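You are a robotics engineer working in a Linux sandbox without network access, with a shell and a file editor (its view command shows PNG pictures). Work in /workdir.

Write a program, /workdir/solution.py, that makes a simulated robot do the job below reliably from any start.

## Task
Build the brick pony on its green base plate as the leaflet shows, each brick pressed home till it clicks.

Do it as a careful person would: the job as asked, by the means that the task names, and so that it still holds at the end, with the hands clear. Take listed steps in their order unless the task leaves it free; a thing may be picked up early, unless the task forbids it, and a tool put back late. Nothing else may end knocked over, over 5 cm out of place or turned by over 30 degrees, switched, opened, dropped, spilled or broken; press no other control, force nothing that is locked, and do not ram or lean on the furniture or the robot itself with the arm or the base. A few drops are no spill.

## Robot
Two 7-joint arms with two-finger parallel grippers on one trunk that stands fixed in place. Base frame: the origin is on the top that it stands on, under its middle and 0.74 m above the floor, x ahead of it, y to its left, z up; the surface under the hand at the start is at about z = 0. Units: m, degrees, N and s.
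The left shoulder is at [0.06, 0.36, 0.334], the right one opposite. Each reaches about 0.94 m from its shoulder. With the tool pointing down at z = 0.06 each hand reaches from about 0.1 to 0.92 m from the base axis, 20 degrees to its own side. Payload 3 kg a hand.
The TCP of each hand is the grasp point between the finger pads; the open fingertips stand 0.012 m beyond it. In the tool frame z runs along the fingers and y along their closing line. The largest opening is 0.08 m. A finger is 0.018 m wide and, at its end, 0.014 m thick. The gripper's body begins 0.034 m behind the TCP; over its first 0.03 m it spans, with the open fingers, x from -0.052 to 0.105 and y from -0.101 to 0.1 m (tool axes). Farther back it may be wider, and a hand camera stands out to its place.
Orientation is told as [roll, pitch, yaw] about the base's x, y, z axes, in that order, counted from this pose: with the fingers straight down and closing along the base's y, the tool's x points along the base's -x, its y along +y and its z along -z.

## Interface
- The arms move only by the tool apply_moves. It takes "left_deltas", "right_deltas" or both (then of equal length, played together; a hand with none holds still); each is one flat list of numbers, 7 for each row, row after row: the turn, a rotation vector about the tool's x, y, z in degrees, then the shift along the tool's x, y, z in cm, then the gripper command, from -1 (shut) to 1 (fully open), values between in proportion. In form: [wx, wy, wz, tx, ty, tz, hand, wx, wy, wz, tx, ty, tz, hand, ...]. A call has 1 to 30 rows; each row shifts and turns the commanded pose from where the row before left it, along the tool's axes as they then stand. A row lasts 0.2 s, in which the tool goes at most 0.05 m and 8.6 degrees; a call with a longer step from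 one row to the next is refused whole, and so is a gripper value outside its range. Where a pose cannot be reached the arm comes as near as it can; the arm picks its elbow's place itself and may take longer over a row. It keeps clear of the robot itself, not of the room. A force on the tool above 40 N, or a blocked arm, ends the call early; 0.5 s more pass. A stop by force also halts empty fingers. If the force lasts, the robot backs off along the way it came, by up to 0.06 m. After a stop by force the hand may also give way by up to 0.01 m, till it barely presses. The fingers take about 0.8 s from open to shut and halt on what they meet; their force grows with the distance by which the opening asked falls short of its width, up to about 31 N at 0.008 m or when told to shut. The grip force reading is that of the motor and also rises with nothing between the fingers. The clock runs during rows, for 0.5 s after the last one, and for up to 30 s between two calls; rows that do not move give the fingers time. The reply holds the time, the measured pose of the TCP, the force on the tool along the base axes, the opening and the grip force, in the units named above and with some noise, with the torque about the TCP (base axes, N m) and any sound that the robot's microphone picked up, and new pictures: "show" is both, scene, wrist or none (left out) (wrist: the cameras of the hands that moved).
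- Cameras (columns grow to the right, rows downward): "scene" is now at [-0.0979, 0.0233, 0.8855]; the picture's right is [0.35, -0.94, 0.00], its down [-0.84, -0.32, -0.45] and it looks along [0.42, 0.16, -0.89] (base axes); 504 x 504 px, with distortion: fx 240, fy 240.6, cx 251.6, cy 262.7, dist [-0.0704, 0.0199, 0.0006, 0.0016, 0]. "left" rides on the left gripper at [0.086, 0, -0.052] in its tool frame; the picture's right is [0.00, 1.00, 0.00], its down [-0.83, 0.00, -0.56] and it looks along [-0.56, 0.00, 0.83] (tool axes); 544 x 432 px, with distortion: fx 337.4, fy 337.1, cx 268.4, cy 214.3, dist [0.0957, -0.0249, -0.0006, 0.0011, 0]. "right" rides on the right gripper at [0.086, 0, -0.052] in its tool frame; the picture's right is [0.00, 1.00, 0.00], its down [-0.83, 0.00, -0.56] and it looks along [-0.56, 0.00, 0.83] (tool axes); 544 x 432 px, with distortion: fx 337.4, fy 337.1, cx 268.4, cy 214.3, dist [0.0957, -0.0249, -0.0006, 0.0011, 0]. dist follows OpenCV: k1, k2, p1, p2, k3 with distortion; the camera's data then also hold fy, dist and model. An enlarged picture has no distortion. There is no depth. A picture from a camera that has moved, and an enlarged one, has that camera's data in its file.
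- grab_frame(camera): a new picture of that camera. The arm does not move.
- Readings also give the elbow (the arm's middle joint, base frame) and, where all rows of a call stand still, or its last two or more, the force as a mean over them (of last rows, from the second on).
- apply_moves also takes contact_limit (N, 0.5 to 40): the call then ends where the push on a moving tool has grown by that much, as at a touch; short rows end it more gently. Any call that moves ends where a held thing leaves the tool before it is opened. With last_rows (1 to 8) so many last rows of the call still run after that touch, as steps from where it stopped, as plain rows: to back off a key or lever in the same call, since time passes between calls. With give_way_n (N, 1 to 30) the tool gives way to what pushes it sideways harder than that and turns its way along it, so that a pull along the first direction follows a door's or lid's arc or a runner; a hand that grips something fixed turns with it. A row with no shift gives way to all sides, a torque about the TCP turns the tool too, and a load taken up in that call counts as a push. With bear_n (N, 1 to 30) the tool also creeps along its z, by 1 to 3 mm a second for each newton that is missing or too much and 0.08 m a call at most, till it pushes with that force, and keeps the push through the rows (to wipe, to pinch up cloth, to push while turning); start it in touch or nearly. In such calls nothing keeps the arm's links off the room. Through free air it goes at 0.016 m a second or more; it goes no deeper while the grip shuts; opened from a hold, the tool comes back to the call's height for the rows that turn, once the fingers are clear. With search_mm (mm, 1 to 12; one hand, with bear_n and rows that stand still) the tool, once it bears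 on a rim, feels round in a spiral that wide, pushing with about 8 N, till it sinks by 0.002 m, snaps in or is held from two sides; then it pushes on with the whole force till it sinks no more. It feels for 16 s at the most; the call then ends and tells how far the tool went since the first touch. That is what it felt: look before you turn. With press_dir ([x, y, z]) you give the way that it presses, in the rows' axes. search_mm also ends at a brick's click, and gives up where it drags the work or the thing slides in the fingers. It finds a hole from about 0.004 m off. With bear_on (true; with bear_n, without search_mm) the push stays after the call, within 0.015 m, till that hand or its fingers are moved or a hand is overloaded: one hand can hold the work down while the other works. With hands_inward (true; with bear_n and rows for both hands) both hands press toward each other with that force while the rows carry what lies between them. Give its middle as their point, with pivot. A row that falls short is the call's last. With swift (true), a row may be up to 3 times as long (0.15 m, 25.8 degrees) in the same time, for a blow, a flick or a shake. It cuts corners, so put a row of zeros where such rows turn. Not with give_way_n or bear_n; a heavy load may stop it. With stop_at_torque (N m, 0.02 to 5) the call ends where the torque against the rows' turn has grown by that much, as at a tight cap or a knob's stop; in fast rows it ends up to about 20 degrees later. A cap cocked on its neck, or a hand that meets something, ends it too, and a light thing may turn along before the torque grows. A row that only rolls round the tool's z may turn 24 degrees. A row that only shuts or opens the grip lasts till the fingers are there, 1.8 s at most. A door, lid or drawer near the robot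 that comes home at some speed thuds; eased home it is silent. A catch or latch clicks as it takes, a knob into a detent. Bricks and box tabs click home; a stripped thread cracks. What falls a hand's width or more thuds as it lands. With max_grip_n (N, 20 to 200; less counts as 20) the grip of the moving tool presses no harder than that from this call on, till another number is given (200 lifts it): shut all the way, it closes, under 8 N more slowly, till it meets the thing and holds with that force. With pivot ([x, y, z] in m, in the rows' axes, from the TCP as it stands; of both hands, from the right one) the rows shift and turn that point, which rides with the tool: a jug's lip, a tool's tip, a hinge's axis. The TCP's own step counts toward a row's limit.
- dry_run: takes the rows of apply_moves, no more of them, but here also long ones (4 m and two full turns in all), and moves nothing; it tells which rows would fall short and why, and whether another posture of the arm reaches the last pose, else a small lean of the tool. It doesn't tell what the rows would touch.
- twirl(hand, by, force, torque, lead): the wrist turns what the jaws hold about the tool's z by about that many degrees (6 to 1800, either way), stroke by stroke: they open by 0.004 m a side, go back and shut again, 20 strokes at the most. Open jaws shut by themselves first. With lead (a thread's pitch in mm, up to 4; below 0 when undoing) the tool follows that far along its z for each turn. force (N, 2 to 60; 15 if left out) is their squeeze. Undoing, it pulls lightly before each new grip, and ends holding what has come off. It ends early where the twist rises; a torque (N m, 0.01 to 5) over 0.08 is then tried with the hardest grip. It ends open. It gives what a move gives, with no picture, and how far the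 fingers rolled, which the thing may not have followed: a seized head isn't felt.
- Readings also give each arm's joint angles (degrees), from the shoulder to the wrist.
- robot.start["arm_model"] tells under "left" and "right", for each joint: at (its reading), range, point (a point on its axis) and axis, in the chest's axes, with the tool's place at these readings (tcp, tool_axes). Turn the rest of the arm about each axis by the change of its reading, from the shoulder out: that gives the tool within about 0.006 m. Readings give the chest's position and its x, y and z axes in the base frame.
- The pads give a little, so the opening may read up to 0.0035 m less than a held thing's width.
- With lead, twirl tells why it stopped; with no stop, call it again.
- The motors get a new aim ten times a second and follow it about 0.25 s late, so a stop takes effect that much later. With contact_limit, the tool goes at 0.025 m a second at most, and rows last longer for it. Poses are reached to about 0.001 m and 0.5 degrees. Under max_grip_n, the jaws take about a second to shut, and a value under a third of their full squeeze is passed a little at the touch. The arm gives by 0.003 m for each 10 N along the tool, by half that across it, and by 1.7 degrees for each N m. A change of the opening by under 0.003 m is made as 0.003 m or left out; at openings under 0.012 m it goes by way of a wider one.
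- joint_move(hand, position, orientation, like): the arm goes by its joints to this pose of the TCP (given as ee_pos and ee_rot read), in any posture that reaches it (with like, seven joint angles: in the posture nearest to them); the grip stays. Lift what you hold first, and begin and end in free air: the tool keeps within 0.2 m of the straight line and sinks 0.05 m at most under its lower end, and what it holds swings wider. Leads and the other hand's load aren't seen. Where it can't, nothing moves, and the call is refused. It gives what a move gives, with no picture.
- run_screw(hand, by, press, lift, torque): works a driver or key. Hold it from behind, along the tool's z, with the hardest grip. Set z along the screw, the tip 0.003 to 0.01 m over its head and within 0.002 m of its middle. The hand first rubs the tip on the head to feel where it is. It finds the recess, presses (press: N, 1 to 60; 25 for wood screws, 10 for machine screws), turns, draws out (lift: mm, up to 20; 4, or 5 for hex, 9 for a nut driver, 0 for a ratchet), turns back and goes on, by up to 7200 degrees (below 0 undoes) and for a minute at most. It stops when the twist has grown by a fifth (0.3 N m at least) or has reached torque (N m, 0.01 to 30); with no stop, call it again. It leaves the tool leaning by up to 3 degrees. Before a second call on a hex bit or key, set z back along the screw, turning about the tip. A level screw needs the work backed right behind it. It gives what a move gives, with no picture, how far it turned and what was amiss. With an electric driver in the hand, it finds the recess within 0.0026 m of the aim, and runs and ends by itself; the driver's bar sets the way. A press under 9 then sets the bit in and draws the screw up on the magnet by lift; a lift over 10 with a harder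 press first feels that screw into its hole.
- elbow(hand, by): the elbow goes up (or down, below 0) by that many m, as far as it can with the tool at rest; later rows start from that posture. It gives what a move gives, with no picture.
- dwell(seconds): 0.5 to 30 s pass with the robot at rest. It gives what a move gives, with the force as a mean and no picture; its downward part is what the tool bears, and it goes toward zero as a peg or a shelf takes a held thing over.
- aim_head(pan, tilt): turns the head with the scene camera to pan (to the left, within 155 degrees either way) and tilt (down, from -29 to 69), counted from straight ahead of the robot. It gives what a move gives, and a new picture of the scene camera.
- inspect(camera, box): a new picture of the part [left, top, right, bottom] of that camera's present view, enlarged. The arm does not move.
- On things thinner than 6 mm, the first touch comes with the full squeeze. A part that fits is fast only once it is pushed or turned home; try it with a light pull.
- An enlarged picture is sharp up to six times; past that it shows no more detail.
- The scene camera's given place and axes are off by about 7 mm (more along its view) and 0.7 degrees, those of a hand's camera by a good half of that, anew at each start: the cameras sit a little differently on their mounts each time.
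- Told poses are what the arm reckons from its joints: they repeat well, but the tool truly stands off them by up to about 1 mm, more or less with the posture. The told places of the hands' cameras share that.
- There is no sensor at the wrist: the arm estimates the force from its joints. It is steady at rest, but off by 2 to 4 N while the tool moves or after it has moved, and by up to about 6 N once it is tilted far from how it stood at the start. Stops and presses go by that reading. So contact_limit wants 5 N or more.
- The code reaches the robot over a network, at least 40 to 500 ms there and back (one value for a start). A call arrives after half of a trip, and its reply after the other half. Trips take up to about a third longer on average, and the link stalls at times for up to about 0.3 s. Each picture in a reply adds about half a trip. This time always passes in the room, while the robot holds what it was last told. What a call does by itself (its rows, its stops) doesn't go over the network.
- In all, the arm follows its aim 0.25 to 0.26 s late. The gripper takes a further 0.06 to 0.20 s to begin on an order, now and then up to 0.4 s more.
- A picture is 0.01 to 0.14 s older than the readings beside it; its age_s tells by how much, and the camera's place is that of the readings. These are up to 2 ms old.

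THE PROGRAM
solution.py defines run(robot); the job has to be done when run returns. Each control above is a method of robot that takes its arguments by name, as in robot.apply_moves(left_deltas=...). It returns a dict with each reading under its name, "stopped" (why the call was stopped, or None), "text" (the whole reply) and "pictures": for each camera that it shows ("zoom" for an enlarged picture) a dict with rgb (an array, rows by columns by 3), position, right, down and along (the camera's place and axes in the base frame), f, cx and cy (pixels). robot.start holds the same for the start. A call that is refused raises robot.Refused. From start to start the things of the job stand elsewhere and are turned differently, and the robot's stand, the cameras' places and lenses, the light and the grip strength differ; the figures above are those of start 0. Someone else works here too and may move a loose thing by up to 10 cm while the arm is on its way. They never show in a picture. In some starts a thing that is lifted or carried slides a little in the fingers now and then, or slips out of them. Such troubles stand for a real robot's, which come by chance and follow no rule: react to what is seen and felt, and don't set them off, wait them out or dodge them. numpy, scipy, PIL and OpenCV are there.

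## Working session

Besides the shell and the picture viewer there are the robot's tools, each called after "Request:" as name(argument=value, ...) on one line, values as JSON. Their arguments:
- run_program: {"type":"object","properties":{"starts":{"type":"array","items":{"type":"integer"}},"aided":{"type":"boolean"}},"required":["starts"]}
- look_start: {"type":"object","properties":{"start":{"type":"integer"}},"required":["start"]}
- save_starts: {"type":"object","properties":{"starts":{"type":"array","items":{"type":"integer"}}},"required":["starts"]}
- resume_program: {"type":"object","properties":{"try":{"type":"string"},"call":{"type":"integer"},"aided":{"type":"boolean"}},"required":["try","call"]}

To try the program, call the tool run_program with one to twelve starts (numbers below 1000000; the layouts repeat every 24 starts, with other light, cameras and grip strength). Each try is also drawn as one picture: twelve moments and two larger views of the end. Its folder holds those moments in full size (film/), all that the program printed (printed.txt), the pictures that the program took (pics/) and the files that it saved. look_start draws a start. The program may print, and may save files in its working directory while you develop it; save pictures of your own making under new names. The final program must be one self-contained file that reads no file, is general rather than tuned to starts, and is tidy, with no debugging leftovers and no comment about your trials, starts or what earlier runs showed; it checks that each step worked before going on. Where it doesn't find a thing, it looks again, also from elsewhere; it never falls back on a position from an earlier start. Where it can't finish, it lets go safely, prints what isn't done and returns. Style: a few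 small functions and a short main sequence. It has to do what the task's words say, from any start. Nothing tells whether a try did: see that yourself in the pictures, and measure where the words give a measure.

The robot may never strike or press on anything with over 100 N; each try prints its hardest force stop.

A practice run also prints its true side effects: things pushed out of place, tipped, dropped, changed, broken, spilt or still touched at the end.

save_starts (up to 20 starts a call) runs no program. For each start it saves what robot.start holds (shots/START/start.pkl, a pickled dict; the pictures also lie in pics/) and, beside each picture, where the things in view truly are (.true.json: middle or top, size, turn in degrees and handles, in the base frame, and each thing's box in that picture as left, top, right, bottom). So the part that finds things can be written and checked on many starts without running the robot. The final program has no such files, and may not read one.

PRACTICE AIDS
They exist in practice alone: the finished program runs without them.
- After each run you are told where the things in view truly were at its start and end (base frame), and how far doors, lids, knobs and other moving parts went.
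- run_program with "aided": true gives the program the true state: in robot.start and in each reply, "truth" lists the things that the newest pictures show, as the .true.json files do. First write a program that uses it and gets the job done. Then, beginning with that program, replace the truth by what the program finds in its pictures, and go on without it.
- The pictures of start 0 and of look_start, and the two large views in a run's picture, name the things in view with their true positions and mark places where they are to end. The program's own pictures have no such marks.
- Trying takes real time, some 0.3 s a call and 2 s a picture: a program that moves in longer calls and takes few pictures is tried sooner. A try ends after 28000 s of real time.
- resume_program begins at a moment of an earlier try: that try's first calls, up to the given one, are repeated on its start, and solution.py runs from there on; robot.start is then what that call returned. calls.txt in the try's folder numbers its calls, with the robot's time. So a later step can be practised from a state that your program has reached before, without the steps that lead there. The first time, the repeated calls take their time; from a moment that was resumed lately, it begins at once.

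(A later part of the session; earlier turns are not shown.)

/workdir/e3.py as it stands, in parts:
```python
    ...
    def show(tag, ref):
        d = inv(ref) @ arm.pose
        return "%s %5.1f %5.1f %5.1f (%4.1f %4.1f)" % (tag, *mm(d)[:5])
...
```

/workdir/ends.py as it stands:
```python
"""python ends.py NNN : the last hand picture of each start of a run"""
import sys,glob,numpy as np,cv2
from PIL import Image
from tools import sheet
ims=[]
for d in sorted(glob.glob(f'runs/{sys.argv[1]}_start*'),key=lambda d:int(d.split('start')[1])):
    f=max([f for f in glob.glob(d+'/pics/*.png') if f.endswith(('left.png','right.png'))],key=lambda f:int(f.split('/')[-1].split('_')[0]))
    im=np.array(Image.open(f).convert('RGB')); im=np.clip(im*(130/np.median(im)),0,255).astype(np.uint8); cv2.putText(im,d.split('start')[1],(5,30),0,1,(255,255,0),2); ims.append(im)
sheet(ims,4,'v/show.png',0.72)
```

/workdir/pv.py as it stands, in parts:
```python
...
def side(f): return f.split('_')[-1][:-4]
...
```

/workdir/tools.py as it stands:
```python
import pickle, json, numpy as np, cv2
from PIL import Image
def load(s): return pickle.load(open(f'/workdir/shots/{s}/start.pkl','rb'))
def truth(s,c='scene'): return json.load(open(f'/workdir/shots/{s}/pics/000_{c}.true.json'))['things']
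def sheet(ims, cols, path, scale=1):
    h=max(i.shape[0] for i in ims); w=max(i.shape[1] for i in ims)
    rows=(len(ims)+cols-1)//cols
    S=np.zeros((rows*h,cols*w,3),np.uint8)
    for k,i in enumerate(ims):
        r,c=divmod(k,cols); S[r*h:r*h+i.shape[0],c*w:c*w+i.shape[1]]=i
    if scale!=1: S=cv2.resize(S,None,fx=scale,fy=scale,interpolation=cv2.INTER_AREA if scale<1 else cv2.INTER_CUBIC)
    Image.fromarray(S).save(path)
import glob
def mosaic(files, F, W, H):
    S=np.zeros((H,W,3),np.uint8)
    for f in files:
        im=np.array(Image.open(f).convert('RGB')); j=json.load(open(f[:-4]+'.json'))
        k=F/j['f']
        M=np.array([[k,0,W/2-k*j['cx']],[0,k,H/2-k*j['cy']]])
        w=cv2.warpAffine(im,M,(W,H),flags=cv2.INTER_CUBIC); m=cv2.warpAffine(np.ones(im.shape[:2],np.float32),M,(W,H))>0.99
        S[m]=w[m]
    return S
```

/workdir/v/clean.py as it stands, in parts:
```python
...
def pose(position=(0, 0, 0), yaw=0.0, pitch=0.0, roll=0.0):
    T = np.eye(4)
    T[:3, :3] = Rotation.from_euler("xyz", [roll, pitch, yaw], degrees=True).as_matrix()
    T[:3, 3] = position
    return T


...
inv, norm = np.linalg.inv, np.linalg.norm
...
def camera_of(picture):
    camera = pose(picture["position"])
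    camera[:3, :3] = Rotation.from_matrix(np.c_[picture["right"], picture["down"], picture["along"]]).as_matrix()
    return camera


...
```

Request:
run_program(starts=[132,133,134,135,136,137,138,139,140,141,142,143])

```text
start 132: the program ran to its end; ended at 1577 s after 782 calls; force stops 0; side effects: none; picture: runs/046_start132/film.png
truly, at the start (base frame, m): green base plate middle [0.214, 0.325, 0.005], turned -100.0 degrees; orange round brick middle [0.168, 0.11, 0.012], turned -65.0 degrees; red round brick middle [0.366, 0.166, 0.012], turned -22.0 degrees; brown two-by-two brick middle [0.312, 0.346, 0.012], turned 21.0 degrees; brown two-by-two brick middle [0.329, 0.405, 0.012], turned 95.0 degrees; white two-by-two brick middle [0.332, -0.17, 0.012], turned 56.0 degrees; white two-by-two brick middle [0.171, -0.018, 0.012], turned 10.0 degrees; white two-by-six brick middle [0.095, -0.184, 0.012], turned 84.0 degrees; white two-by-three brick middle [0.43, 0.338, 0.012], turned -62.0 degrees; blue two-by-two brick middle [0.276, 0.202, 0.012], turned -72.0 degrees; white two-by-two brick middle [0.272, 0.46, 0.012], turned 33.0 degrees; pink two-by-two sloped brick middle [0.479, 0.44, 0.012], turned 122.0 degrees; yellow two-by-two building tile middle [0.112, -0.06, 0.003], turned -40.0 degrees; white two-by-two brick middle [0.349, 0.483, 0.012], turned -45.0 degrees; white two-by-three brick middle [0.356, 0.583, 0.012], turned -142.0 degrees; pink two-by-two sloped brick middle [0.286, 0.566, 0.012], turned 166.0 degrees
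truly, at the end (base frame, m): green base plate middle [0.381, 0.212, 0.005], turned -100.0 degrees; orange round brick middle [0.424, 0.269, 0.018], turned -100.0 degrees; red round brick middle [0.338, 0.155, 0.018], turned -100.0 degrees; brown two-by-two brick middle [0.376, 0.181, 0.018], turned 170.0 degrees; brown two-by-two brick middle [0.387, 0.244, 0.018], turned 80.0 degrees; white two-by-two brick middle [0.376, 0.181, 0.037], turned 170.0 degrees; white two-by-two brick middle [0.387, 0.244, 0.037], turned 80.0 degrees; white two-by-six brick middle [0.381, 0.212, 0.057], turned 80.0 degrees; white two-by-three brick middle [0.374, 0.173, 0.076], turned 80.0 degrees; blue two-by-two brick middle [0.382, 0.212, 0.076], turned -100.0 degrees; white two-by-two brick middle [0.387, 0.243, 0.095], turned -10.0 degrees; pink two-by-two sloped brick middle [0.37, 0.149, 0.095], turned -100.0 degrees; yellow two-by-two building tile middle [0.382, 0.212, 0.086], turned -10.0 degrees; white two-by-two brick middle [0.387, 0.243, 0.076], turned -100.0 degrees; white two-by-three brick middle [0.389, 0.251, 0.114], turned 80.0 degrees; pink two-by-two sloped brick middle [0.385, 0.228, 0.133], turned -100.0 degrees

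start 133: the program ran to its end; ended at 1202 s after 698 calls; force stops 0; side effects: none; picture: runs/046_start133/film.png
truly, at the start (base frame, m): green base plate middle [0.411, -0.062, 0.005], turned -46.0 degrees; orange round brick middle [0.362, 0.267, 0.012], turned -21.0 degrees; red round brick middle [0.148, 0.176, 0.012], turned 162.0 degrees; brown two-by-two brick middle [0.51, 0.331, 0.012], turned 162.0 degrees; brown two-by-two brick middle [0.284, 0.379, 0.012], turned 120.0 degrees; white two-by-two brick middle [0.243, 0.04, 0.012], turned -158.0 degrees; white two-by-two brick middle [0.45, -0.32, 0.012], turned 33.0 degrees; white two-by-six brick middle [0.118, -0.187, 0.012], turned -42.0 degrees; blue two-by-two brick middle [0.259, -0.394, 0.012], turned -39.0 degrees; white two-by-two brick middle [0.374, 0.094, 0.012], turned 8.0 degrees; pink two-by-two sloped brick middle [0.34, 0.191, 0.012], turned 143.0 degrees; yellow two-by-two building tile middle [0.275, -0.044, 0.003], turned -107.0 degrees; white two-by-two brick middle [0.21, 0.114, 0.012], turned 164.0 degrees; white two-by-three brick middle [0.147, 0.066, 0.012], turned -180.0 degrees; pink two-by-two sloped brick middle [0.189, 0.285, 0.012], turned 165.0 degrees; white one-by-two brick middle [0.3, 0.13, 0.012], turned -101.0 degrees
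truly, at the end (base frame, m): green base plate middle [0.415, -0.063, 0.005], turned -47.0 degrees; orange round brick middle [0.395, 0.005, 0.018], turned -47.0 degrees; red round brick middle [0.435, -0.132, 0.018], turned 133.0 degrees; brown two-by-two brick middle [0.437, -0.087, 0.018], turned 133.0 degrees; brown two-by-two brick middle [0.393, -0.04, 0.018], turned -137.0 degrees; white two-by-two brick middle [0.437, -0.087, 0.037], turned -137.0 degrees; white two-by-two brick middle [0.393, -0.04, 0.095], turned 43.0 degrees; white two-by-six brick middle [0.415, -0.063, 0.057], turned -47.0 degrees; white two-by-three brick middle [0.388, -0.034, 0.114], turned 133.0 degrees; blue two-by-two brick middle [0.415, -0.063, 0.076], turned 133.0 degrees; white two-by-two brick middle [0.393, -0.04, 0.037], turned -47.0 degrees; pink two-by-two sloped brick middle [0.459, -0.11, 0.095], turned -47.0 degrees; yellow two-by-two building tile middle [0.415, -0.063, 0.086], turned -137.0 degrees; white two-by-two brick middle [0.393, -0.04, 0.076], turned 133.0 degrees; white two-by-three brick middle [0.442, -0.093, 0.076], turned -47.0 degrees; pink two-by-two sloped brick middle [0.404, -0.052, 0.133], turned -47.0 degrees

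start 134: the program ran to its end; ended at 1368 s after 758 calls; force stops 0; side effects: none; picture: runs/046_start134/film.png
truly, at the start (base frame, m): green base plate middle [0.411, -0.223, 0.005], turned -84.0 degrees; orange round brick middle [0.466, 0.057, 0.012], turned 126.0 degrees; red round brick middle [0.447, 0.241, 0.012], turned 18.0 degrees; brown two-by-two brick middle [0.291, 0.18, 0.012], turned -125.0 degrees; brown two-by-two brick middle [0.319, 0.296, 0.012], turned -156.0 degrees; white two-by-two brick middle [0.307, -0.305, 0.012], turned -105.0 degrees; white two-by-two brick middle [0.264, -0.129, 0.012], turned -155.0 degrees; white two-by-six brick middle [0.303, 0.017, 0.012], turned 36.0 degrees; white two-by-three brick middle [0.481, 0.144, 0.012], turned -74.0 degrees; blue two-by-two brick middle [0.301, -0.436, 0.012], turned -50.0 degrees; white two-by-two brick middle [0.184, 0.155, 0.012], turned 1.0 degrees; pink two-by-two sloped brick middle [0.361, 0.158, 0.012], turned 37.0 degrees; yellow two-by-two building tile middle [0.444, -0.07, 0.003], turned -104.0 degrees; white two-by-two brick middle [0.375, 0.4, 0.012], turned -75.0 degrees; white two-by-three brick middle [0.208, 0.086, 0.012], turned 131.0 degrees; pink two-by-two sloped brick middle [0.215, 0.35, 0.012], turned -107.0 degrees
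truly, at the end (base frame, m): green base plate middle [0.407, -0.224, 0.005], turned -80.0 degrees; orange round brick middle [0.427, -0.156, 0.018], turned 100.0 degrees; red round brick middle [0.386, -0.293, 0.018], turned 10.0 degrees; brown two-by-two brick middle [0.412, -0.256, 0.018], turned -170.0 degrees; brown two-by-two brick middle [0.401, -0.193, 0.018], turned 100.0 degrees; white two-by-two brick middle [0.401, -0.193, 0.095], turned -170.0 degrees; white two-by-two brick middle [0.401, -0.193, 0.037], turned -170.0 degrees; white two-by-six brick middle [0.407, -0.224, 0.057], turned 100.0 degrees; white two-by-three brick middle [0.4, -0.185, 0.114], turned -80.0 degrees; blue two-by-two brick middle [0.407, -0.224, 0.076], turned -80.0 degrees; white two-by-two brick middle [0.412, -0.256, 0.037], turned 10.0 degrees; pink two-by-two sloped brick middle [0.418, -0.287, 0.095], turned -81.0 degrees; yellow two-by-two building tile middle [0.407, -0.224, 0.086], turned 100.0 degrees; white two-by-two brick middle [0.401, -0.193, 0.076], turned -170.0 degrees; white two-by-three brick middle [0.414, -0.264, 0.076], turned 100.0 degrees; pink two-by-two sloped brick middle [0.404, -0.208, 0.133], turned -80.0 degrees

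start 135: the program ran to its end; ended at 1320 s after 703 calls; force stops 0; side effects: none; picture: runs/046_start135/film.png
truly, at the start (base frame, m): green base plate middle [0.185, -0.197, 0.005], turned 22.0 degrees; orange round brick middle [0.435, -0.141, 0.012], turned -66.0 degrees; red round brick middle [0.324, 0.261, 0.012], turned 104.0 degrees; brown two-by-two brick middle [0.519, 0.118, 0.012], turned -9.0 degrees; brown two-by-two brick middle [0.208, 0.194, 0.012], turned -115.0 degrees; white two-by-two brick middle [0.404, -0.368, 0.012], turned -22.0 degrees; white two-by-two brick middle [0.344, -0.197, 0.012], turned -8.0 degrees; white two-by-six brick middle [0.349, -0.348, 0.012], turned 92.0 degrees; white two-by-three brick middle [0.268, 0.123, 0.012], turned 131.0 degrees; blue two-by-two brick middle [0.403, -0.256, 0.012], turned -22.0 degrees; white two-by-two brick middle [0.261, 0.006, 0.012], turned -123.0 degrees; pink two-by-two sloped brick middle [0.311, 0.192, 0.012], turned -87.0 degrees; yellow two-by-two building tile middle [0.276, -0.343, 0.003], turned 175.0 degrees; white two-by-two brick middle [0.143, 0.209, 0.012], turned -104.0 degrees; white two-by-three brick middle [0.329, -0.122, 0.012], turned 35.0 degrees; pink two-by-two sloped brick middle [0.41, -0.048, 0.012], turned -118.0 degrees
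truly, at the end (base frame, m): green base plate middle [0.384, -0.033, 0.005], turned 21.0 degrees; orange round brick middle [0.456, -0.04, 0.018], turned -69.0 degrees; red round brick middle [0.313, -0.026, 0.018], turned 111.0 degrees; brown two-by-two brick middle [0.414, -0.021, 0.018], turned -69.0 degrees; brown two-by-two brick middle [0.354, -0.044, 0.018], turned -159.0 degrees; white two-by-two brick middle [0.355, -0.044, 0.037], turned 21.0 degrees; white two-by-two brick middle [0.414, -0.021, 0.076], turned 21.0 degrees; white two-by-six brick middle [0.384, -0.033, 0.057], turned 21.0 degrees; white two-by-three brick middle [0.422, -0.018, 0.114], turned 21.0 degrees; blue two-by-two brick middle [0.384, -0.033, 0.076], turned 21.0 degrees; white two-by-two brick middle [0.414, -0.021, 0.037], turned -69.0 degrees; pink two-by-two sloped brick middle [0.399, -0.026, 0.133], turned -159.0 degrees; yellow two-by-two building tile middle [0.384, -0.033, 0.087], turned -159.0 degrees; white two-by-two brick middle [0.414, -0.021, 0.095], turned 21.0 degrees; white two-by-three brick middle [0.347, -0.047, 0.076], turned 21.0 degrees; pink two-by-two sloped brick middle [0.325, -0.056, 0.095], turned -159.0 degrees

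start 136: the program ran to its end; ended at 1368 s after 672 calls; force stops 0; side effects: none; picture: runs/046_start136/film.png
truly, at the start (base frame, m): green base plate middle [0.314, -0.114, 0.005], turned -82.0 degrees; orange round brick middle [0.47, -0.204, 0.012], turned 34.0 degrees; red round brick middle [0.26, 0.098, 0.012], turned -68.0 degrees; brown two-by-two brick middle [0.214, 0.226, 0.012], turned -159.0 degrees; brown two-by-two brick middle [0.191, 0.149, 0.012], turned -52.0 degrees; white two-by-two brick middle [0.327, -0.471, 0.012], turned -123.0 degrees; white two-by-two brick middle [0.312, -0.302, 0.012], turned 111.0 degrees; white two-by-six brick middle [0.158, -0.149, 0.012], turned -30.0 degrees; white two-by-three brick middle [0.422, -0.083, 0.012], turned 31.0 degrees; blue two-by-two brick middle [0.381, -0.282, 0.012], turned -48.0 degrees; white two-by-two brick middle [0.396, 0.228, 0.012], turned 64.0 degrees; pink two-by-two sloped brick middle [0.442, 0.051, 0.012], turned -116.0 degrees; yellow two-by-two building tile middle [0.491, -0.548, 0.003], turned -159.0 degrees; white two-by-two brick middle [0.274, 0.288, 0.012], turned 135.0 degrees; white two-by-three brick middle [0.281, 0.016, 0.012], turned 112.0 degrees; pink two-by-two sloped brick middle [0.402, 0.115, 0.012], turned -5.0 degrees
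truly, at the end (base frame, m): green base plate middle [0.317, -0.117, 0.005], turned -82.0 degrees; orange round brick middle [0.339, -0.049, 0.018], turned 8.0 degrees; red round brick middle [0.294, -0.185, 0.018], turned -82.0 degrees; brown two-by-two brick middle [0.312, -0.085, 0.018], turned 98.0 degrees; brown two-by-two brick middle [0.321, -0.149, 0.018], turned -82.0 degrees; white two-by-two brick middle [0.312, -0.085, 0.037], turned 8.0 degrees; white two-by-two brick middle [0.312, -0.085, 0.076], turned 8.0 degrees; white two-by-six brick middle [0.317, -0.117, 0.057], turned -82.0 degrees; white two-by-three brick middle [0.311, -0.077, 0.114], turned -82.0 degrees; blue two-by-two brick middle [0.317, -0.117, 0.076], turned 8.0 degrees; white two-by-two brick middle [0.321, -0.149, 0.037], turned 8.0 degrees; pink two-by-two sloped brick middle [0.315, -0.101, 0.134], turned -81.0 degrees; yellow two-by-two building tile middle [0.317, -0.117, 0.087], turned -82.0 degrees; white two-by-two brick middle [0.312, -0.085, 0.095], turned -82.0 degrees; white two-by-three brick middle [0.323, -0.157, 0.076], turned 98.0 degrees; pink two-by-two sloped brick middle [0.326, -0.18, 0.095], turned -82.0 degrees

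start 137: the program ran to its end; ended at 1925 s after 880 calls; force stops 0; side effects: none; picture: runs/046_start137/film.png
truly, at the start (base frame, m): green base plate middle [0.285, -0.188, 0.005], turned 83.0 degrees; orange round brick middle [0.29, 0.198, 0.012], turned 151.0 degrees; red round brick middle [0.33, 0.004, 0.012], turned -155.0 degrees; brown two-by-two brick middle [0.223, 0.07, 0.012], turned 36.0 degrees; brown two-by-two brick middle [0.367, 0.17, 0.012], turned -104.0 degrees; white two-by-two brick middle [0.364, -0.416, 0.012], turned 4.0 degrees; white two-by-two brick middle [0.168, -0.297, 0.012], turned -15.0 degrees; white two-by-three brick middle [0.303, 0.066, 0.012], turned -99.0 degrees; white two-by-two brick middle [0.161, -0.066, 0.012], turned -103.0 degrees; pink two-by-two sloped brick middle [0.436, 0.298, 0.012], turned 32.0 degrees; yellow two-by-two building tile middle [0.465, -0.112, 0.003], turned 129.0 degrees; white two-by-two brick middle [0.318, 0.387, 0.012], turned 164.0 degrees; white two-by-three brick middle [0.419, -0.031, 0.012], turned -96.0 degrees; pink two-by-two sloped brick middle [0.153, 0.118, 0.012], turned -163.0 degrees; white one-by-two brick middle [0.14, -0.195, 0.012], turned 119.0 degrees; white two-by-two sloped brick middle [0.334, -0.355, 0.012], turned 158.0 degrees
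truly, at the end (base frame, m): green base plate middle [0.379, -0.124, 0.005], turned 81.0 degrees; orange round brick middle [0.421, -0.066, 0.018], turned 81.0 degrees; red round brick middle [0.338, -0.182, 0.018], turned 171.0 degrees; brown two-by-two brick middle [0.374, -0.156, 0.018], turned -9.0 degrees; brown two-by-two brick middle [0.384, -0.092, 0.018], turned -99.0 degrees; white two-by-two brick middle [0.384, -0.092, 0.037], turned 171.0 degrees; white two-by-two brick middle [0.385, -0.092, 0.095], turned 81.0 degrees; white two-by-six brick middle [0.379, -0.124, 0.057], turned -99.0 degrees; white two-by-three brick middle [0.373, -0.163, 0.076], turned -99.0 degrees; blue two-by-two brick middle [0.38, -0.124, 0.076], turned 81.0 degrees; white two-by-two brick middle [0.374, -0.156, 0.037], turned -99.0 degrees; pink two-by-two sloped brick middle [0.37, -0.187, 0.095], turned -99.0 degrees; yellow two-by-two building tile middle [0.38, -0.124, 0.087], turned 171.0 degrees; white two-by-two brick middle [0.384, -0.092, 0.076], turned 171.0 degrees; white two-by-three brick middle [0.386, -0.084, 0.114], turned -99.0 degrees; pink two-by-two sloped brick middle [0.382, -0.108, 0.133], turned -99.0 degrees

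start 138: the program ran to its end; ended at 1500 s after 752 calls; force stops 0; side effects: none; picture: runs/046_start138/film.png
truly, at the start (base frame, m): green base plate middle [0.411, -0.345, 0.005], turned -95.0 degrees; orange round brick middle [0.324, 0.004, 0.012], turned 69.0 degrees; red round brick middle [0.157, -0.093, 0.012], turned -45.0 degrees; brown two-by-two brick middle [0.457, 0.142, 0.012], turned 37.0 degrees; brown two-by-two brick middle [0.27, 0.185, 0.012], turned -154.0 degrees; white two-by-two brick middle [0.211, -0.18, 0.012], turned 46.0 degrees; white two-by-two brick middle [0.09, -0.183, 0.012], turned 120.0 degrees; white two-by-six brick middle [0.275, -0.384, 0.012], turned -28.0 degrees; white two-by-three brick middle [0.113, 0.119, 0.012], turned -140.0 degrees; blue two-by-two brick middle [0.245, -0.248, 0.012], turned -40.0 degrees; white two-by-two brick middle [0.351, 0.144, 0.012], turned 103.0 degrees; pink two-by-two sloped brick middle [0.306, -0.082, 0.012], turned -132.0 degrees; white two-by-two brick middle [0.416, 0.074, 0.012], turned -131.0 degrees; white two-by-three brick middle [0.395, -0.156, 0.012], turned -171.0 degrees; pink two-by-two sloped brick middle [0.211, 0.336, 0.012], turned 98.0 degrees; white one-by-two brick middle [0.183, 0.055, 0.012], turned -57.0 degrees
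truly, at the end (base frame, m): green base plate middle [0.406, -0.187, 0.005], turned -96.0 degrees; orange round brick middle [0.444, -0.126, 0.018], turned 84.0 degrees; red round brick middle [0.368, -0.247, 0.018], turned -6.0 degrees; brown two-by-two brick middle [0.403, -0.219, 0.018], turned -6.0 degrees; brown two-by-two brick middle [0.409, -0.155, 0.018], turned 174.0 degrees; white two-by-two brick middle [0.409, -0.155, 0.076], turned 84.0 degrees; white two-by-two brick middle [0.409, -0.155, 0.095], turned 174.0 degrees; white two-by-six brick middle [0.406, -0.187, 0.057], turned -96.0 degrees; white two-by-three brick middle [0.41, -0.147, 0.114], turned -96.0 degrees; blue two-by-two brick middle [0.406, -0.187, 0.076], turned -6.0 degrees; white two-by-two brick middle [0.409, -0.155, 0.037], turned 84.0 degrees; pink two-by-two sloped brick middle [0.4, -0.25, 0.095], turned -96.0 degrees; yellow two-by-two building tile middle [0.406, -0.187, 0.086], turned 84.0 degrees; white two-by-two brick middle [0.403, -0.219, 0.037], turned 174.0 degrees; white two-by-three brick middle [0.402, -0.227, 0.076], turned 84.0 degrees; pink two-by-two sloped brick middle [0.407, -0.171, 0.133], turned -96.0 degrees

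start 139: the program ran to its end; ended at 2389 s after 1141 calls; force stops 0; side effects: none; picture: runs/046_start139/film.png
truly, at the start (base frame, m): green base plate middle [0.299, -0.103, 0.005], turned -90.0 degrees; orange round brick middle [0.457, 0.101, 0.012], turned 178.0 degrees; red round brick middle [0.459, -0.121, 0.012], turned -166.0 degrees; brown two-by-two brick middle [0.471, 0.259, 0.012], turned -98.0 degrees; brown two-by-two brick middle [0.353, 0.146, 0.012], turned -10.0 degrees; white two-by-two brick middle [0.265, -0.503, 0.012], turned -139.0 degrees; white two-by-two brick middle [0.444, -0.264, 0.012], turned -159.0 degrees; white two-by-six brick middle [0.265, -0.241, 0.012], turned -140.0 degrees; white two-by-three brick middle [0.279, 0.25, 0.012], turned 142.0 degrees; blue two-by-two brick middle [0.213, -0.109, 0.012], turned 141.0 degrees; white two-by-two brick middle [0.391, -0.182, 0.012], turned -143.0 degrees; pink two-by-two sloped brick middle [0.08, 0.099, 0.012], turned 170.0 degrees; yellow two-by-two building tile middle [0.121, -0.071, 0.003], turned -163.0 degrees; white two-by-two brick middle [0.176, 0.157, 0.012], turned -49.0 degrees; white two-by-three brick middle [0.408, 0.016, 0.012], turned 179.0 degrees; pink two-by-two sloped brick middle [0.309, 0.052, 0.012], turned 13.0 degrees
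truly, at the end (base frame, m): green base plate middle [0.302, -0.107, 0.005], turned -90.0 degrees; orange round brick middle [0.334, -0.042, 0.018], turned -180.0 degrees; red round brick middle [0.271, -0.171, 0.018], turned -180.0 degrees; brown two-by-two brick middle [0.302, -0.075, 0.018], turned -180.0 degrees; brown two-by-two brick middle [0.302, -0.139, 0.018], turned -90.0 degrees; white two-by-two brick middle [0.302, -0.075, 0.095], turned -180.0 degrees; white two-by-two brick middle [0.302, -0.075, 0.037], turned -180.0 degrees; white two-by-six brick middle [0.302, -0.107, 0.057], turned -90.0 degrees; white two-by-three brick middle [0.302, -0.067, 0.114], turned 90.0 degrees; blue two-by-two brick middle [0.302, -0.107, 0.076], turned 91.0 degrees; white two-by-two brick middle [0.303, -0.139, 0.037], turned -180.0 degrees; pink two-by-two sloped brick middle [0.302, -0.091, 0.133], turned -89.0 degrees; yellow two-by-two building tile middle [0.302, -0.107, 0.087], turned -179.0 degrees; white two-by-two brick middle [0.302, -0.075, 0.076], turned -90.0 degrees; white two-by-three brick middle [0.303, -0.147, 0.076], turned 90.0 degrees; pink two-by-two sloped brick middle [0.303, -0.171, 0.095], turned -90.0 degrees

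start 140: the program ran to its end; ended at 1513 s after 699 calls; force stops 0; side effects: none; picture: runs/046_start140/film.png
truly, at the start (base frame, m): green base plate middle [0.296, -0.01, 0.005], turned 114.0 degrees; orange round brick middle [0.41, -0.141, 0.012], turned -18.0 degrees; red round brick middle [0.585, 0.221, 0.012], turned 155.0 degrees; brown two-by-two brick middle [0.314, 0.28, 0.012], turned 45.0 degrees; brown two-by-two brick middle [0.294, 0.386, 0.012], turned 6.0 degrees; white two-by-two brick middle [0.216, -0.185, 0.012], turned -61.0 degrees; white two-by-two brick middle [0.218, -0.476, 0.012], turned 57.0 degrees; white two-by-six brick middle [0.383, -0.428, 0.012], turned -51.0 degrees; white two-by-three brick middle [0.147, 0.057, 0.012], turned -145.0 degrees; blue two-by-two brick middle [0.295, -0.357, 0.012], turned 62.0 degrees; white two-by-two brick middle [0.394, 0.184, 0.012], turned 47.0 degrees; yellow two-by-two building tile middle [0.225, -0.295, 0.003], turned 83.0 degrees; white two-by-two brick middle [0.174, 0.251, 0.012], turned 120.0 degrees; white two-by-three brick middle [0.542, 0.168, 0.012], turned -1.0 degrees; pink two-by-two sloped brick middle [0.164, 0.127, 0.012], turned -66.0 degrees; white one-by-two brick middle [0.266, 0.209, 0.012], turned 12.0 degrees
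truly, at the end (base frame, m): green base plate middle [0.294, -0.014, 0.005], turned 113.0 degrees; orange round brick middle [0.299, 0.057, 0.018], turned 23.0 degrees; red round brick middle [0.29, -0.085, 0.018], turned 113.0 degrees; brown two-by-two brick middle [0.282, 0.016, 0.018], turned -67.0 degrees; white two-by-two brick middle [0.282, 0.016, 0.037], turned -67.0 degrees; white two-by-six brick middle [0.294, -0.014, 0.057], turned 113.0 degrees; white two-by-three brick middle [0.279, 0.023, 0.114], turned -67.0 degrees; blue two-by-two brick middle [0.294, -0.014, 0.076], turned -157.0 degrees; pink two-by-two sloped brick middle [0.288, 0.001, 0.133], turned -67.0 degrees; yellow two-by-two building tile middle [0.294, -0.014, 0.087], turned 113.0 degrees; white two-by-three brick middle [0.31, -0.051, 0.076], turned -67.0 degrees; pink two-by-two sloped brick middle [0.319, -0.073, 0.095], turned -67.0 degrees; white one-by-two brick middle [0.279, 0.023, 0.133], turned 23.0 degrees; white two-by-two sloped brick middle [0.269, 0.045, 0.133], turned 113.0 degrees; pink two-by-two building plate middle [0.282, 0.016, 0.146], turned 113.0 degrees; white round brick middle [0.271, 0.02, 0.159], turned 166.0 degrees

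start 141: the program ran to its end; ended at 1483 s after 820 calls; force stops 0; side effects: none; picture: runs/046_start141/film.png
truly, at the start (base frame, m): green base plate middle [0.179, -0.039, 0.005], turned 9.0 degrees; orange round brick middle [0.415, 0.33, 0.012], turned -74.0 degrees; red round brick middle [0.444, -0.03, 0.012], turned -128.0 degrees; brown two-by-two brick middle [0.307, 0.476, 0.012], turned -138.0 degrees; brown two-by-two brick middle [0.473, 0.415, 0.012], turned 105.0 degrees; white two-by-two brick middle [0.338, -0.17, 0.012], turned -171.0 degrees; white two-by-two brick middle [0.247, -0.295, 0.012], turned -60.0 degrees; white two-by-six brick middle [0.136, 0.131, 0.012], turned -162.0 degrees; white two-by-three brick middle [0.182, 0.227, 0.012], turned -174.0 degrees; blue two-by-two brick middle [0.162, -0.282, 0.012], turned -75.0 degrees; white two-by-two brick middle [0.496, 0.304, 0.012], turned -71.0 degrees; pink two-by-two sloped brick middle [0.219, 0.062, 0.012], turned 90.0 degrees; yellow two-by-two building tile middle [0.299, -0.235, 0.003], turned 111.0 degrees; white two-by-three brick middle [0.239, 0.307, 0.012], turned 8.0 degrees; pink two-by-two sloped brick middle [0.203, 0.365, 0.012], turned -2.0 degrees; white one-by-two brick middle [0.415, 0.059, 0.012], turned 48.0 degrees
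truly, at the end (base frame, m): green base plate middle [0.264, -0.034, 0.005], turned 9.0 degrees; orange round brick middle [0.332, -0.056, 0.018], turned -81.0 degrees; red round brick middle [0.196, -0.012, 0.018], turned -171.0 degrees; brown two-by-two brick middle [0.295, -0.029, 0.018], turned -171.0 degrees; brown two-by-two brick middle [0.232, -0.039, 0.018], turned 9.0 degrees; white two-by-two brick middle [0.232, -0.039, 0.037], turned -171.0 degrees; white two-by-two brick middle [0.295, -0.029, 0.076], turned -81.0 degrees; white two-by-six brick middle [0.264, -0.034, 0.057], turned -171.0 degrees; white two-by-three brick middle [0.224, -0.04, 0.076], turned 9.0 degrees; blue two-by-two brick middle [0.264, -0.034, 0.076], turned -81.0 degrees; white two-by-two brick middle [0.295, -0.029, 0.037], turned -81.0 degrees; pink two-by-two sloped brick middle [0.201, -0.044, 0.095], turned -171.0 degrees; yellow two-by-two building tile middle [0.264, -0.034, 0.086], turned 99.0 degrees; white two-by-two brick middle [0.295, -0.029, 0.095], turned -81.0 degrees; white two-by-three brick middle [0.303, -0.028, 0.114], turned -171.0 degrees; pink two-by-two sloped brick middle [0.28, -0.032, 0.133], turned -171.0 degrees

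start 142: the program ran to its end; ended at 1569 s after 887 calls; force stops 0; side effects: none; picture: runs/046_start142/film.png
truly, at the start (base frame, m): green base plate middle [0.403, 0.004, 0.005], turned 43.0 degrees; orange round brick middle [0.198, -0.002, 0.012], turned 92.0 degrees; red round brick middle [0.574, 0.247, 0.012], turned -17.0 degrees; brown two-by-two brick middle [0.405, 0.472, 0.012], turned -92.0 degrees; brown two-by-two brick middle [0.526, 0.387, 0.012], turned -57.0 degrees; white two-by-two brick middle [0.405, -0.207, 0.012], turned -97.0 degrees; white two-by-two brick middle [0.448, -0.125, 0.012], turned 41.0 degrees; white two-by-six brick middle [0.265, -0.036, 0.012], turned 71.0 degrees; white two-by-three brick middle [0.461, 0.159, 0.012], turned -92.0 degrees; blue two-by-two brick middle [0.281, -0.213, 0.012], turned 66.0 degrees; white two-by-two brick middle [0.324, 0.165, 0.012], turned -140.0 degrees; pink two-by-two sloped brick middle [0.167, -0.077, 0.012], turned -95.0 degrees; yellow two-by-two building tile middle [0.211, 0.171, 0.003], turned -93.0 degrees; white two-by-two brick middle [0.197, 0.354, 0.012], turned 154.0 degrees; white two-by-three brick middle [0.474, 0.253, 0.012], turned -54.0 degrees; pink two-by-two sloped brick middle [0.134, 0.174, 0.012], turned -70.0 degrees
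truly, at the end (base frame, m): green base plate middle [0.408, 0.007, 0.005], turned 39.0 degrees; orange round brick middle [0.478, 0.023, 0.018], turned 129.0 degrees; red round brick middle [0.338, -0.008, 0.018], turned -51.0 degrees; brown two-by-two brick middle [0.383, -0.013, 0.018], turned -51.0 degrees; white two-by-six brick middle [0.408, 0.007, 0.057], turned 39.0 degrees; white two-by-three brick middle [0.439, 0.033, 0.114], turned -141.0 degrees; blue two-by-two brick middle [0.408, 0.007, 0.076], turned 39.0 degrees; pink two-by-two sloped brick middle [0.421, 0.018, 0.133], turned -141.0 degrees; yellow two-by-two building tile middle [0.408, 0.007, 0.087], turned -141.0 degrees; white two-by-three brick middle [0.377, -0.018, 0.076], turned -141.0 degrees; pink two-by-two sloped brick middle [0.358, -0.033, 0.095], turned -141.0 degrees; white two-by-two sloped brick middle [0.458, 0.048, 0.133], turned 39.0 degrees; pink two-by-two building plate middle [0.433, 0.028, 0.146], turned -51.0 degrees; white round brick middle [0.434, 0.039, 0.159], turned -88.0 degrees; white round brick middle [0.444, 0.027, 0.159], turned -77.0 degrees

start 143: the program ran to its end; ended at 1569 s after 796 calls; force stops 0; side effects: none; picture: runs/046_start143/film.png
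truly, at the start (base frame, m): green base plate middle [0.35, -0.075, 0.005], turned -108.0 degrees; orange round brick middle [0.075, 0.185, 0.012], turned 117.0 degrees; brown two-by-two brick middle [0.422, 0.207, 0.012], turned -39.0 degrees; brown two-by-two brick middle [0.298, 0.358, 0.012], turned 109.0 degrees; white two-by-two brick middle [0.1, -0.113, 0.012], turned -147.0 degrees; white two-by-two brick middle [0.369, -0.358, 0.012], turned -139.0 degrees; white two-by-six brick middle [0.478, -0.26, 0.012], turned -176.0 degrees; white two-by-three brick middle [0.276, 0.234, 0.012], turned -58.0 degrees; blue two-by-two brick middle [0.365, -0.283, 0.012], turned -179.0 degrees; white two-by-two brick middle [0.102, 0.009, 0.012], turned 3.0 degrees; pink two-by-two sloped brick middle [0.478, 0.025, 0.012], turned 66.0 degrees; yellow two-by-two building tile middle [0.231, -0.235, 0.003], turned 160.0 degrees; white two-by-two brick middle [0.371, 0.143, 0.012], turned -56.0 degrees; white two-by-three brick middle [0.296, 0.07, 0.012], turned -122.0 degrees; pink two-by-two sloped brick middle [0.452, 0.377, 0.012], turned -152.0 degrees; white one-by-two brick middle [0.223, 0.16, 0.012], turned -47.0 degrees
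truly, at the end (base frame, m): green base plate middle [0.347, -0.074, 0.005], turned -109.0 degrees; orange round brick middle [0.398, -0.024, 0.018], turned 71.0 degrees; red round brick middle [0.296, -0.124, 0.018], turned 161.0 degrees; brown two-by-two brick middle [0.337, -0.104, 0.018], turned -109.0 degrees; brown two-by-two brick middle [0.358, -0.043, 0.018], turned -19.0 degrees; white two-by-two brick middle [0.358, -0.043, 0.076], turned 161.0 degrees; white two-by-two brick middle [0.358, -0.043, 0.037], turned -109.0 degrees; white two-by-six brick middle [0.347, -0.074, 0.057], turned -109.0 degrees; white two-by-three brick middle [0.361, -0.036, 0.114], turned 71.0 degrees; blue two-by-two brick middle [0.347, -0.074, 0.076], turned 161.0 degrees; white two-by-two brick middle [0.358, -0.044, 0.095], turned 71.0 degrees; pink two-by-two sloped brick middle [0.353, -0.059, 0.133], turned -109.0 degrees; yellow two-by-two building tile middle [0.347, -0.074, 0.086], turned 161.0 degrees; white two-by-two brick middle [0.337, -0.104, 0.037], turned -109.0 degrees; white two-by-three brick middle [0.334, -0.112, 0.076], turned -109.0 degrees; pink two-by-two sloped brick middle [0.327, -0.134, 0.095], turned -109.0 degrees
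```

```bash
cd /workdir && export OMP_NUM_THREADS=1; mkdir -p old46; cp p_*.py solution.py old46/; for s in $(seq 132 143); do echo "$s: printed='$(cat runs/046_start$s/printed.txt | cut -c1-200)' pics $(ls runs/046_start$s/pics/*.png | wc -l)"; done; cut -d' ' -f4- runs/046_start139/calls.txt | cut -c1-60 | sort | uniq -c; python ends.py 046
```

```text
132: printed='' pics 126
133: printed='' pics 120
134: printed='' pics 125
135: printed='' pics 117
136: printed='' pics 117
137: printed='' pics 142
138: printed='' pics 126
139: printed='' pics 223
140: printed='' pics 117
141: printed='' pics 142
142: printed='' pics 177
143: printed='' pics 145
      1 aim_head
    651 apply_moves
    228 dry_run
     42 elbow
    177 grab_frame
     42 inspect
```

View /workdir/v/show.png

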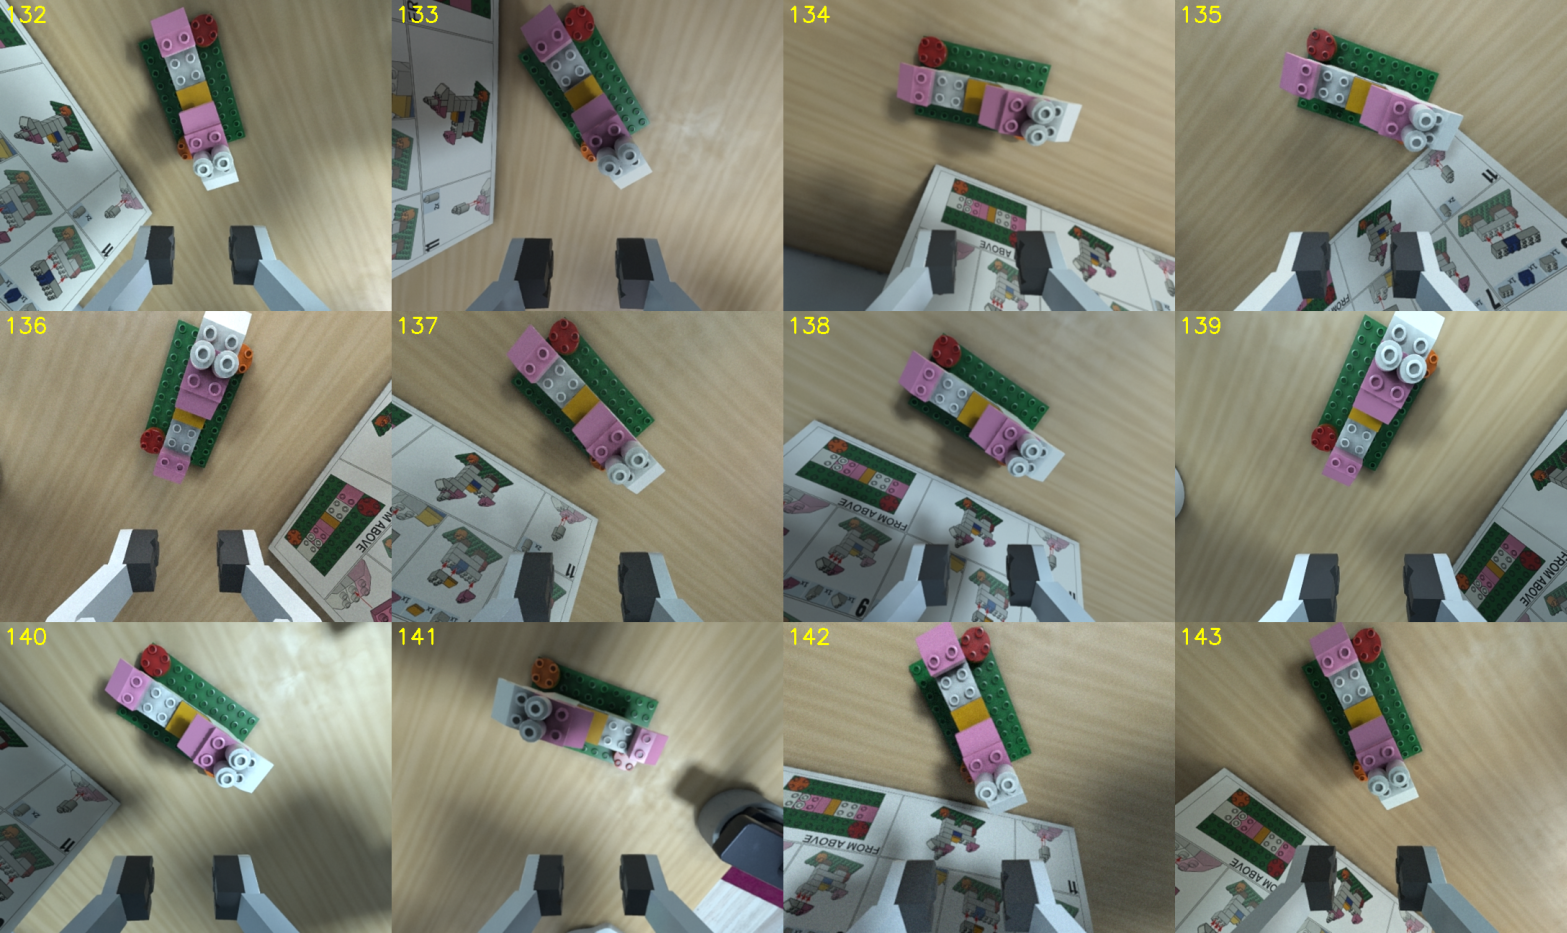

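```bash
cd /workdir && export OMP_NUM_THREADS=1; cat > t78.py <<'EOF'
import glob,json,numpy as np,cv2,pv,solution as S
from PIL import Image
from tools import sheet
ims=[]
for s in range(132,144):
    fs=sorted(glob.glob(f'runs/046_start{s}/pics/*.png'),key=lambda f:int(f.split('/')[-1].split('_')[0]))
    groups=[[]]
    for f in fs:
        if f.endswith('zoom.png'): groups.append([])
        elif not f.endswith('scene.png'): groups[-1].append(f)
    groups[-1]=groups[-1][:-1]; ev=[]
    for gi,g in enumerate(groups[1:]):
        H=[S.camera_of(json.load(open(f[:-4]+'.json')))@S.inv(pv.NOM[pv.side(f)]) for f in g]
        stray=[abs((h@S.pose((0.025,0,-0.2)))[2,3])<0.002 and h[2,2]<0.99 for h in H]
        for i in range(1,len(g)):
            if stray[i] and not any(stray[max(0,i-2):i]):
                ev.append(g[i].split('/')[-1][:-4])
                for f in (g[i-1],g[i]):
                    im=np.array(Image.open(f).convert('RGB')); im=np.clip(im*(120/np.median(im)),0,255).astype(np.uint8); cv2.putText(im,f'{s} '+f.split('/')[-1][:-4],(5,40),0,1.4,(255,255,0),3); ims.append(im)
    print(s,ev)
sheet(ims,6,'v/show.png',0.45)
EOF
python t78.py
```

```text
132 ['145_right']
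133 []
134 []
135 []
136 []
137 ['650_right', '679_left', '706_right', '820_right']
138 ['609_right']
139 ['349_right', '388_right', '448_right', '462_right', '512_right', '529_right', '586_left', '710_right', '749_right', '809_right', '822_right', '929_right', '979_left', '1003_left', '1027_left', '1048_left', '1155_left']
140 []
141 ['362_left', '717_right', '747_left', '770_left']
142 ['118_left']
143 ['306_left', '319_left', '565_right', '624_right']
```

View /workdir/v/show.png

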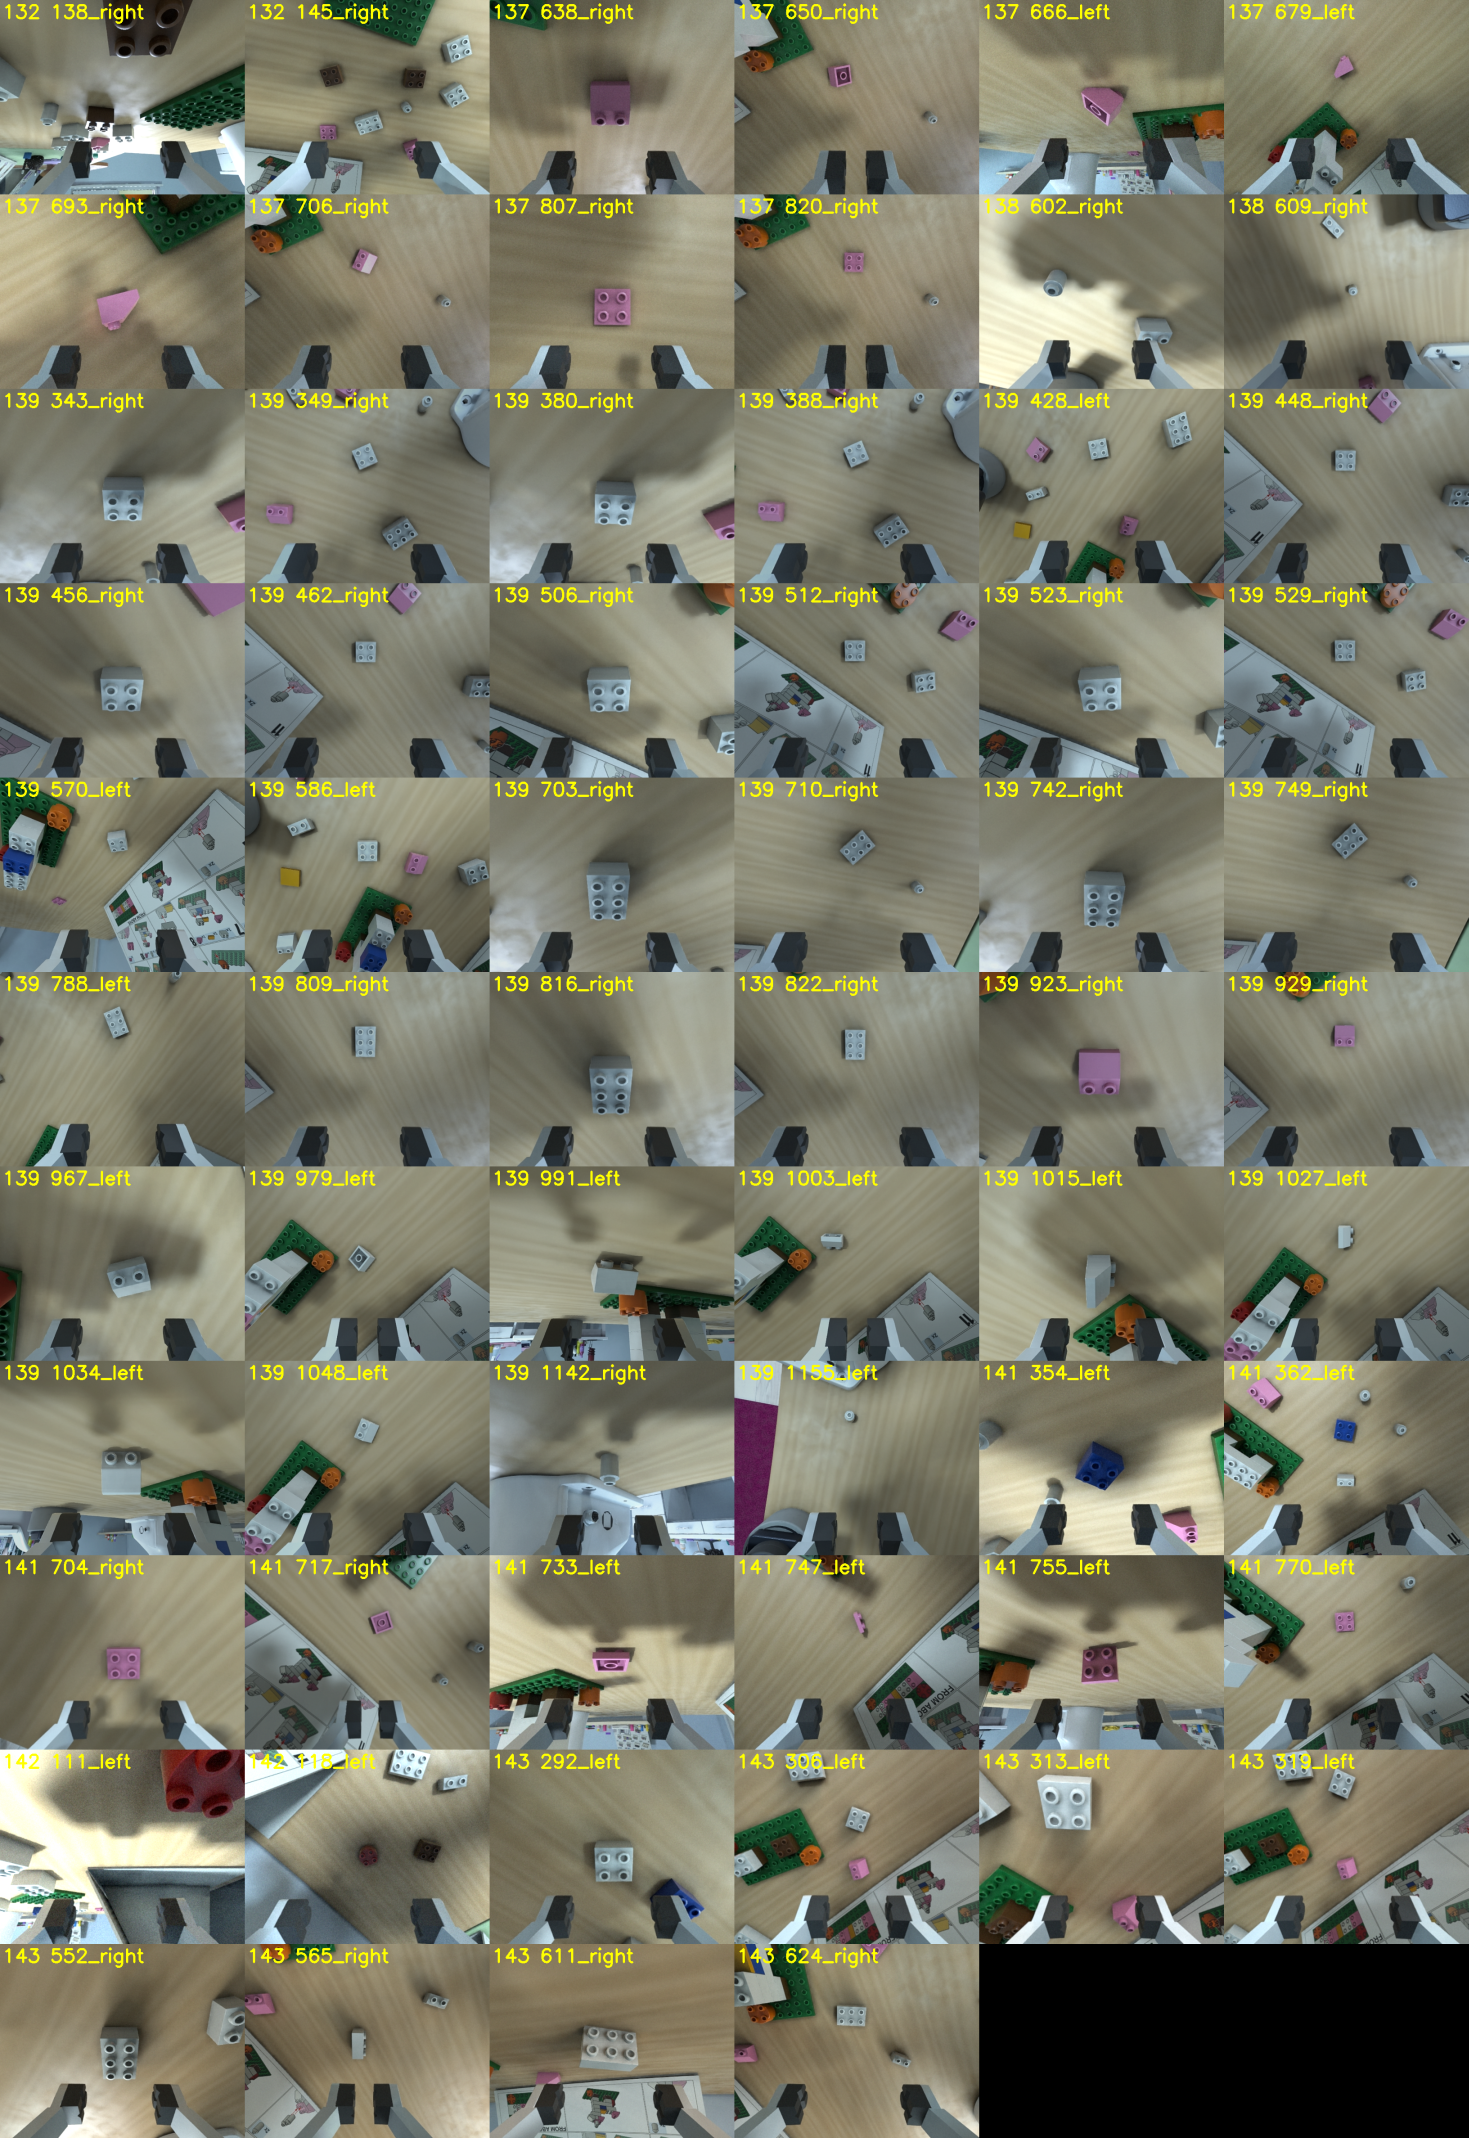

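```bash
cd /workdir && cmp solution.py runs/046_start143/solution.py && echo same; grep -n -i -E "open\(|pickle|truth|DBG|\blog\(\"|start [0-9]|run [0-9]|trial|earlier|sleep" solution.py; grep -n "print(" solution.py; tail -22 solution.py
```

```text
same
852:        """The lowest route that is clear, or else a detour, found by trial and error."""
1696:        print("Perhaps not done: a joint was pressed again but was not heard to click")
1698:        print("Not done: the pony does not look as the leaflet shows it")
1758:        print(f"Not done: the last {len(STEPS) - len(bench.done)} pieces, because {trouble}")
            if troubles >= 18:
                raise
    raise Trouble("the pieces could not be brought into a good position")


def run(robot):
    bench = Bench(robot)
    try:
        persist(bench, survey)
        persist(bench, place_plate)
        persist(bench, clear_round_plate)
        for step in STEPS:
            persist(bench, build, step)
        persist(bench, check_pony)
    except (Trouble, robot.Refused) as trouble:
        print(f"Not done: the last {len(STEPS) - len(bench.done)} pieces, because {trouble}")
    for arm in bench.arms:
        with contextlib.suppress(Trouble, robot.Refused):
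            if arm.load:
                set_down(bench, arm)
            if not arm.parked:
                bench.park(arm)
```

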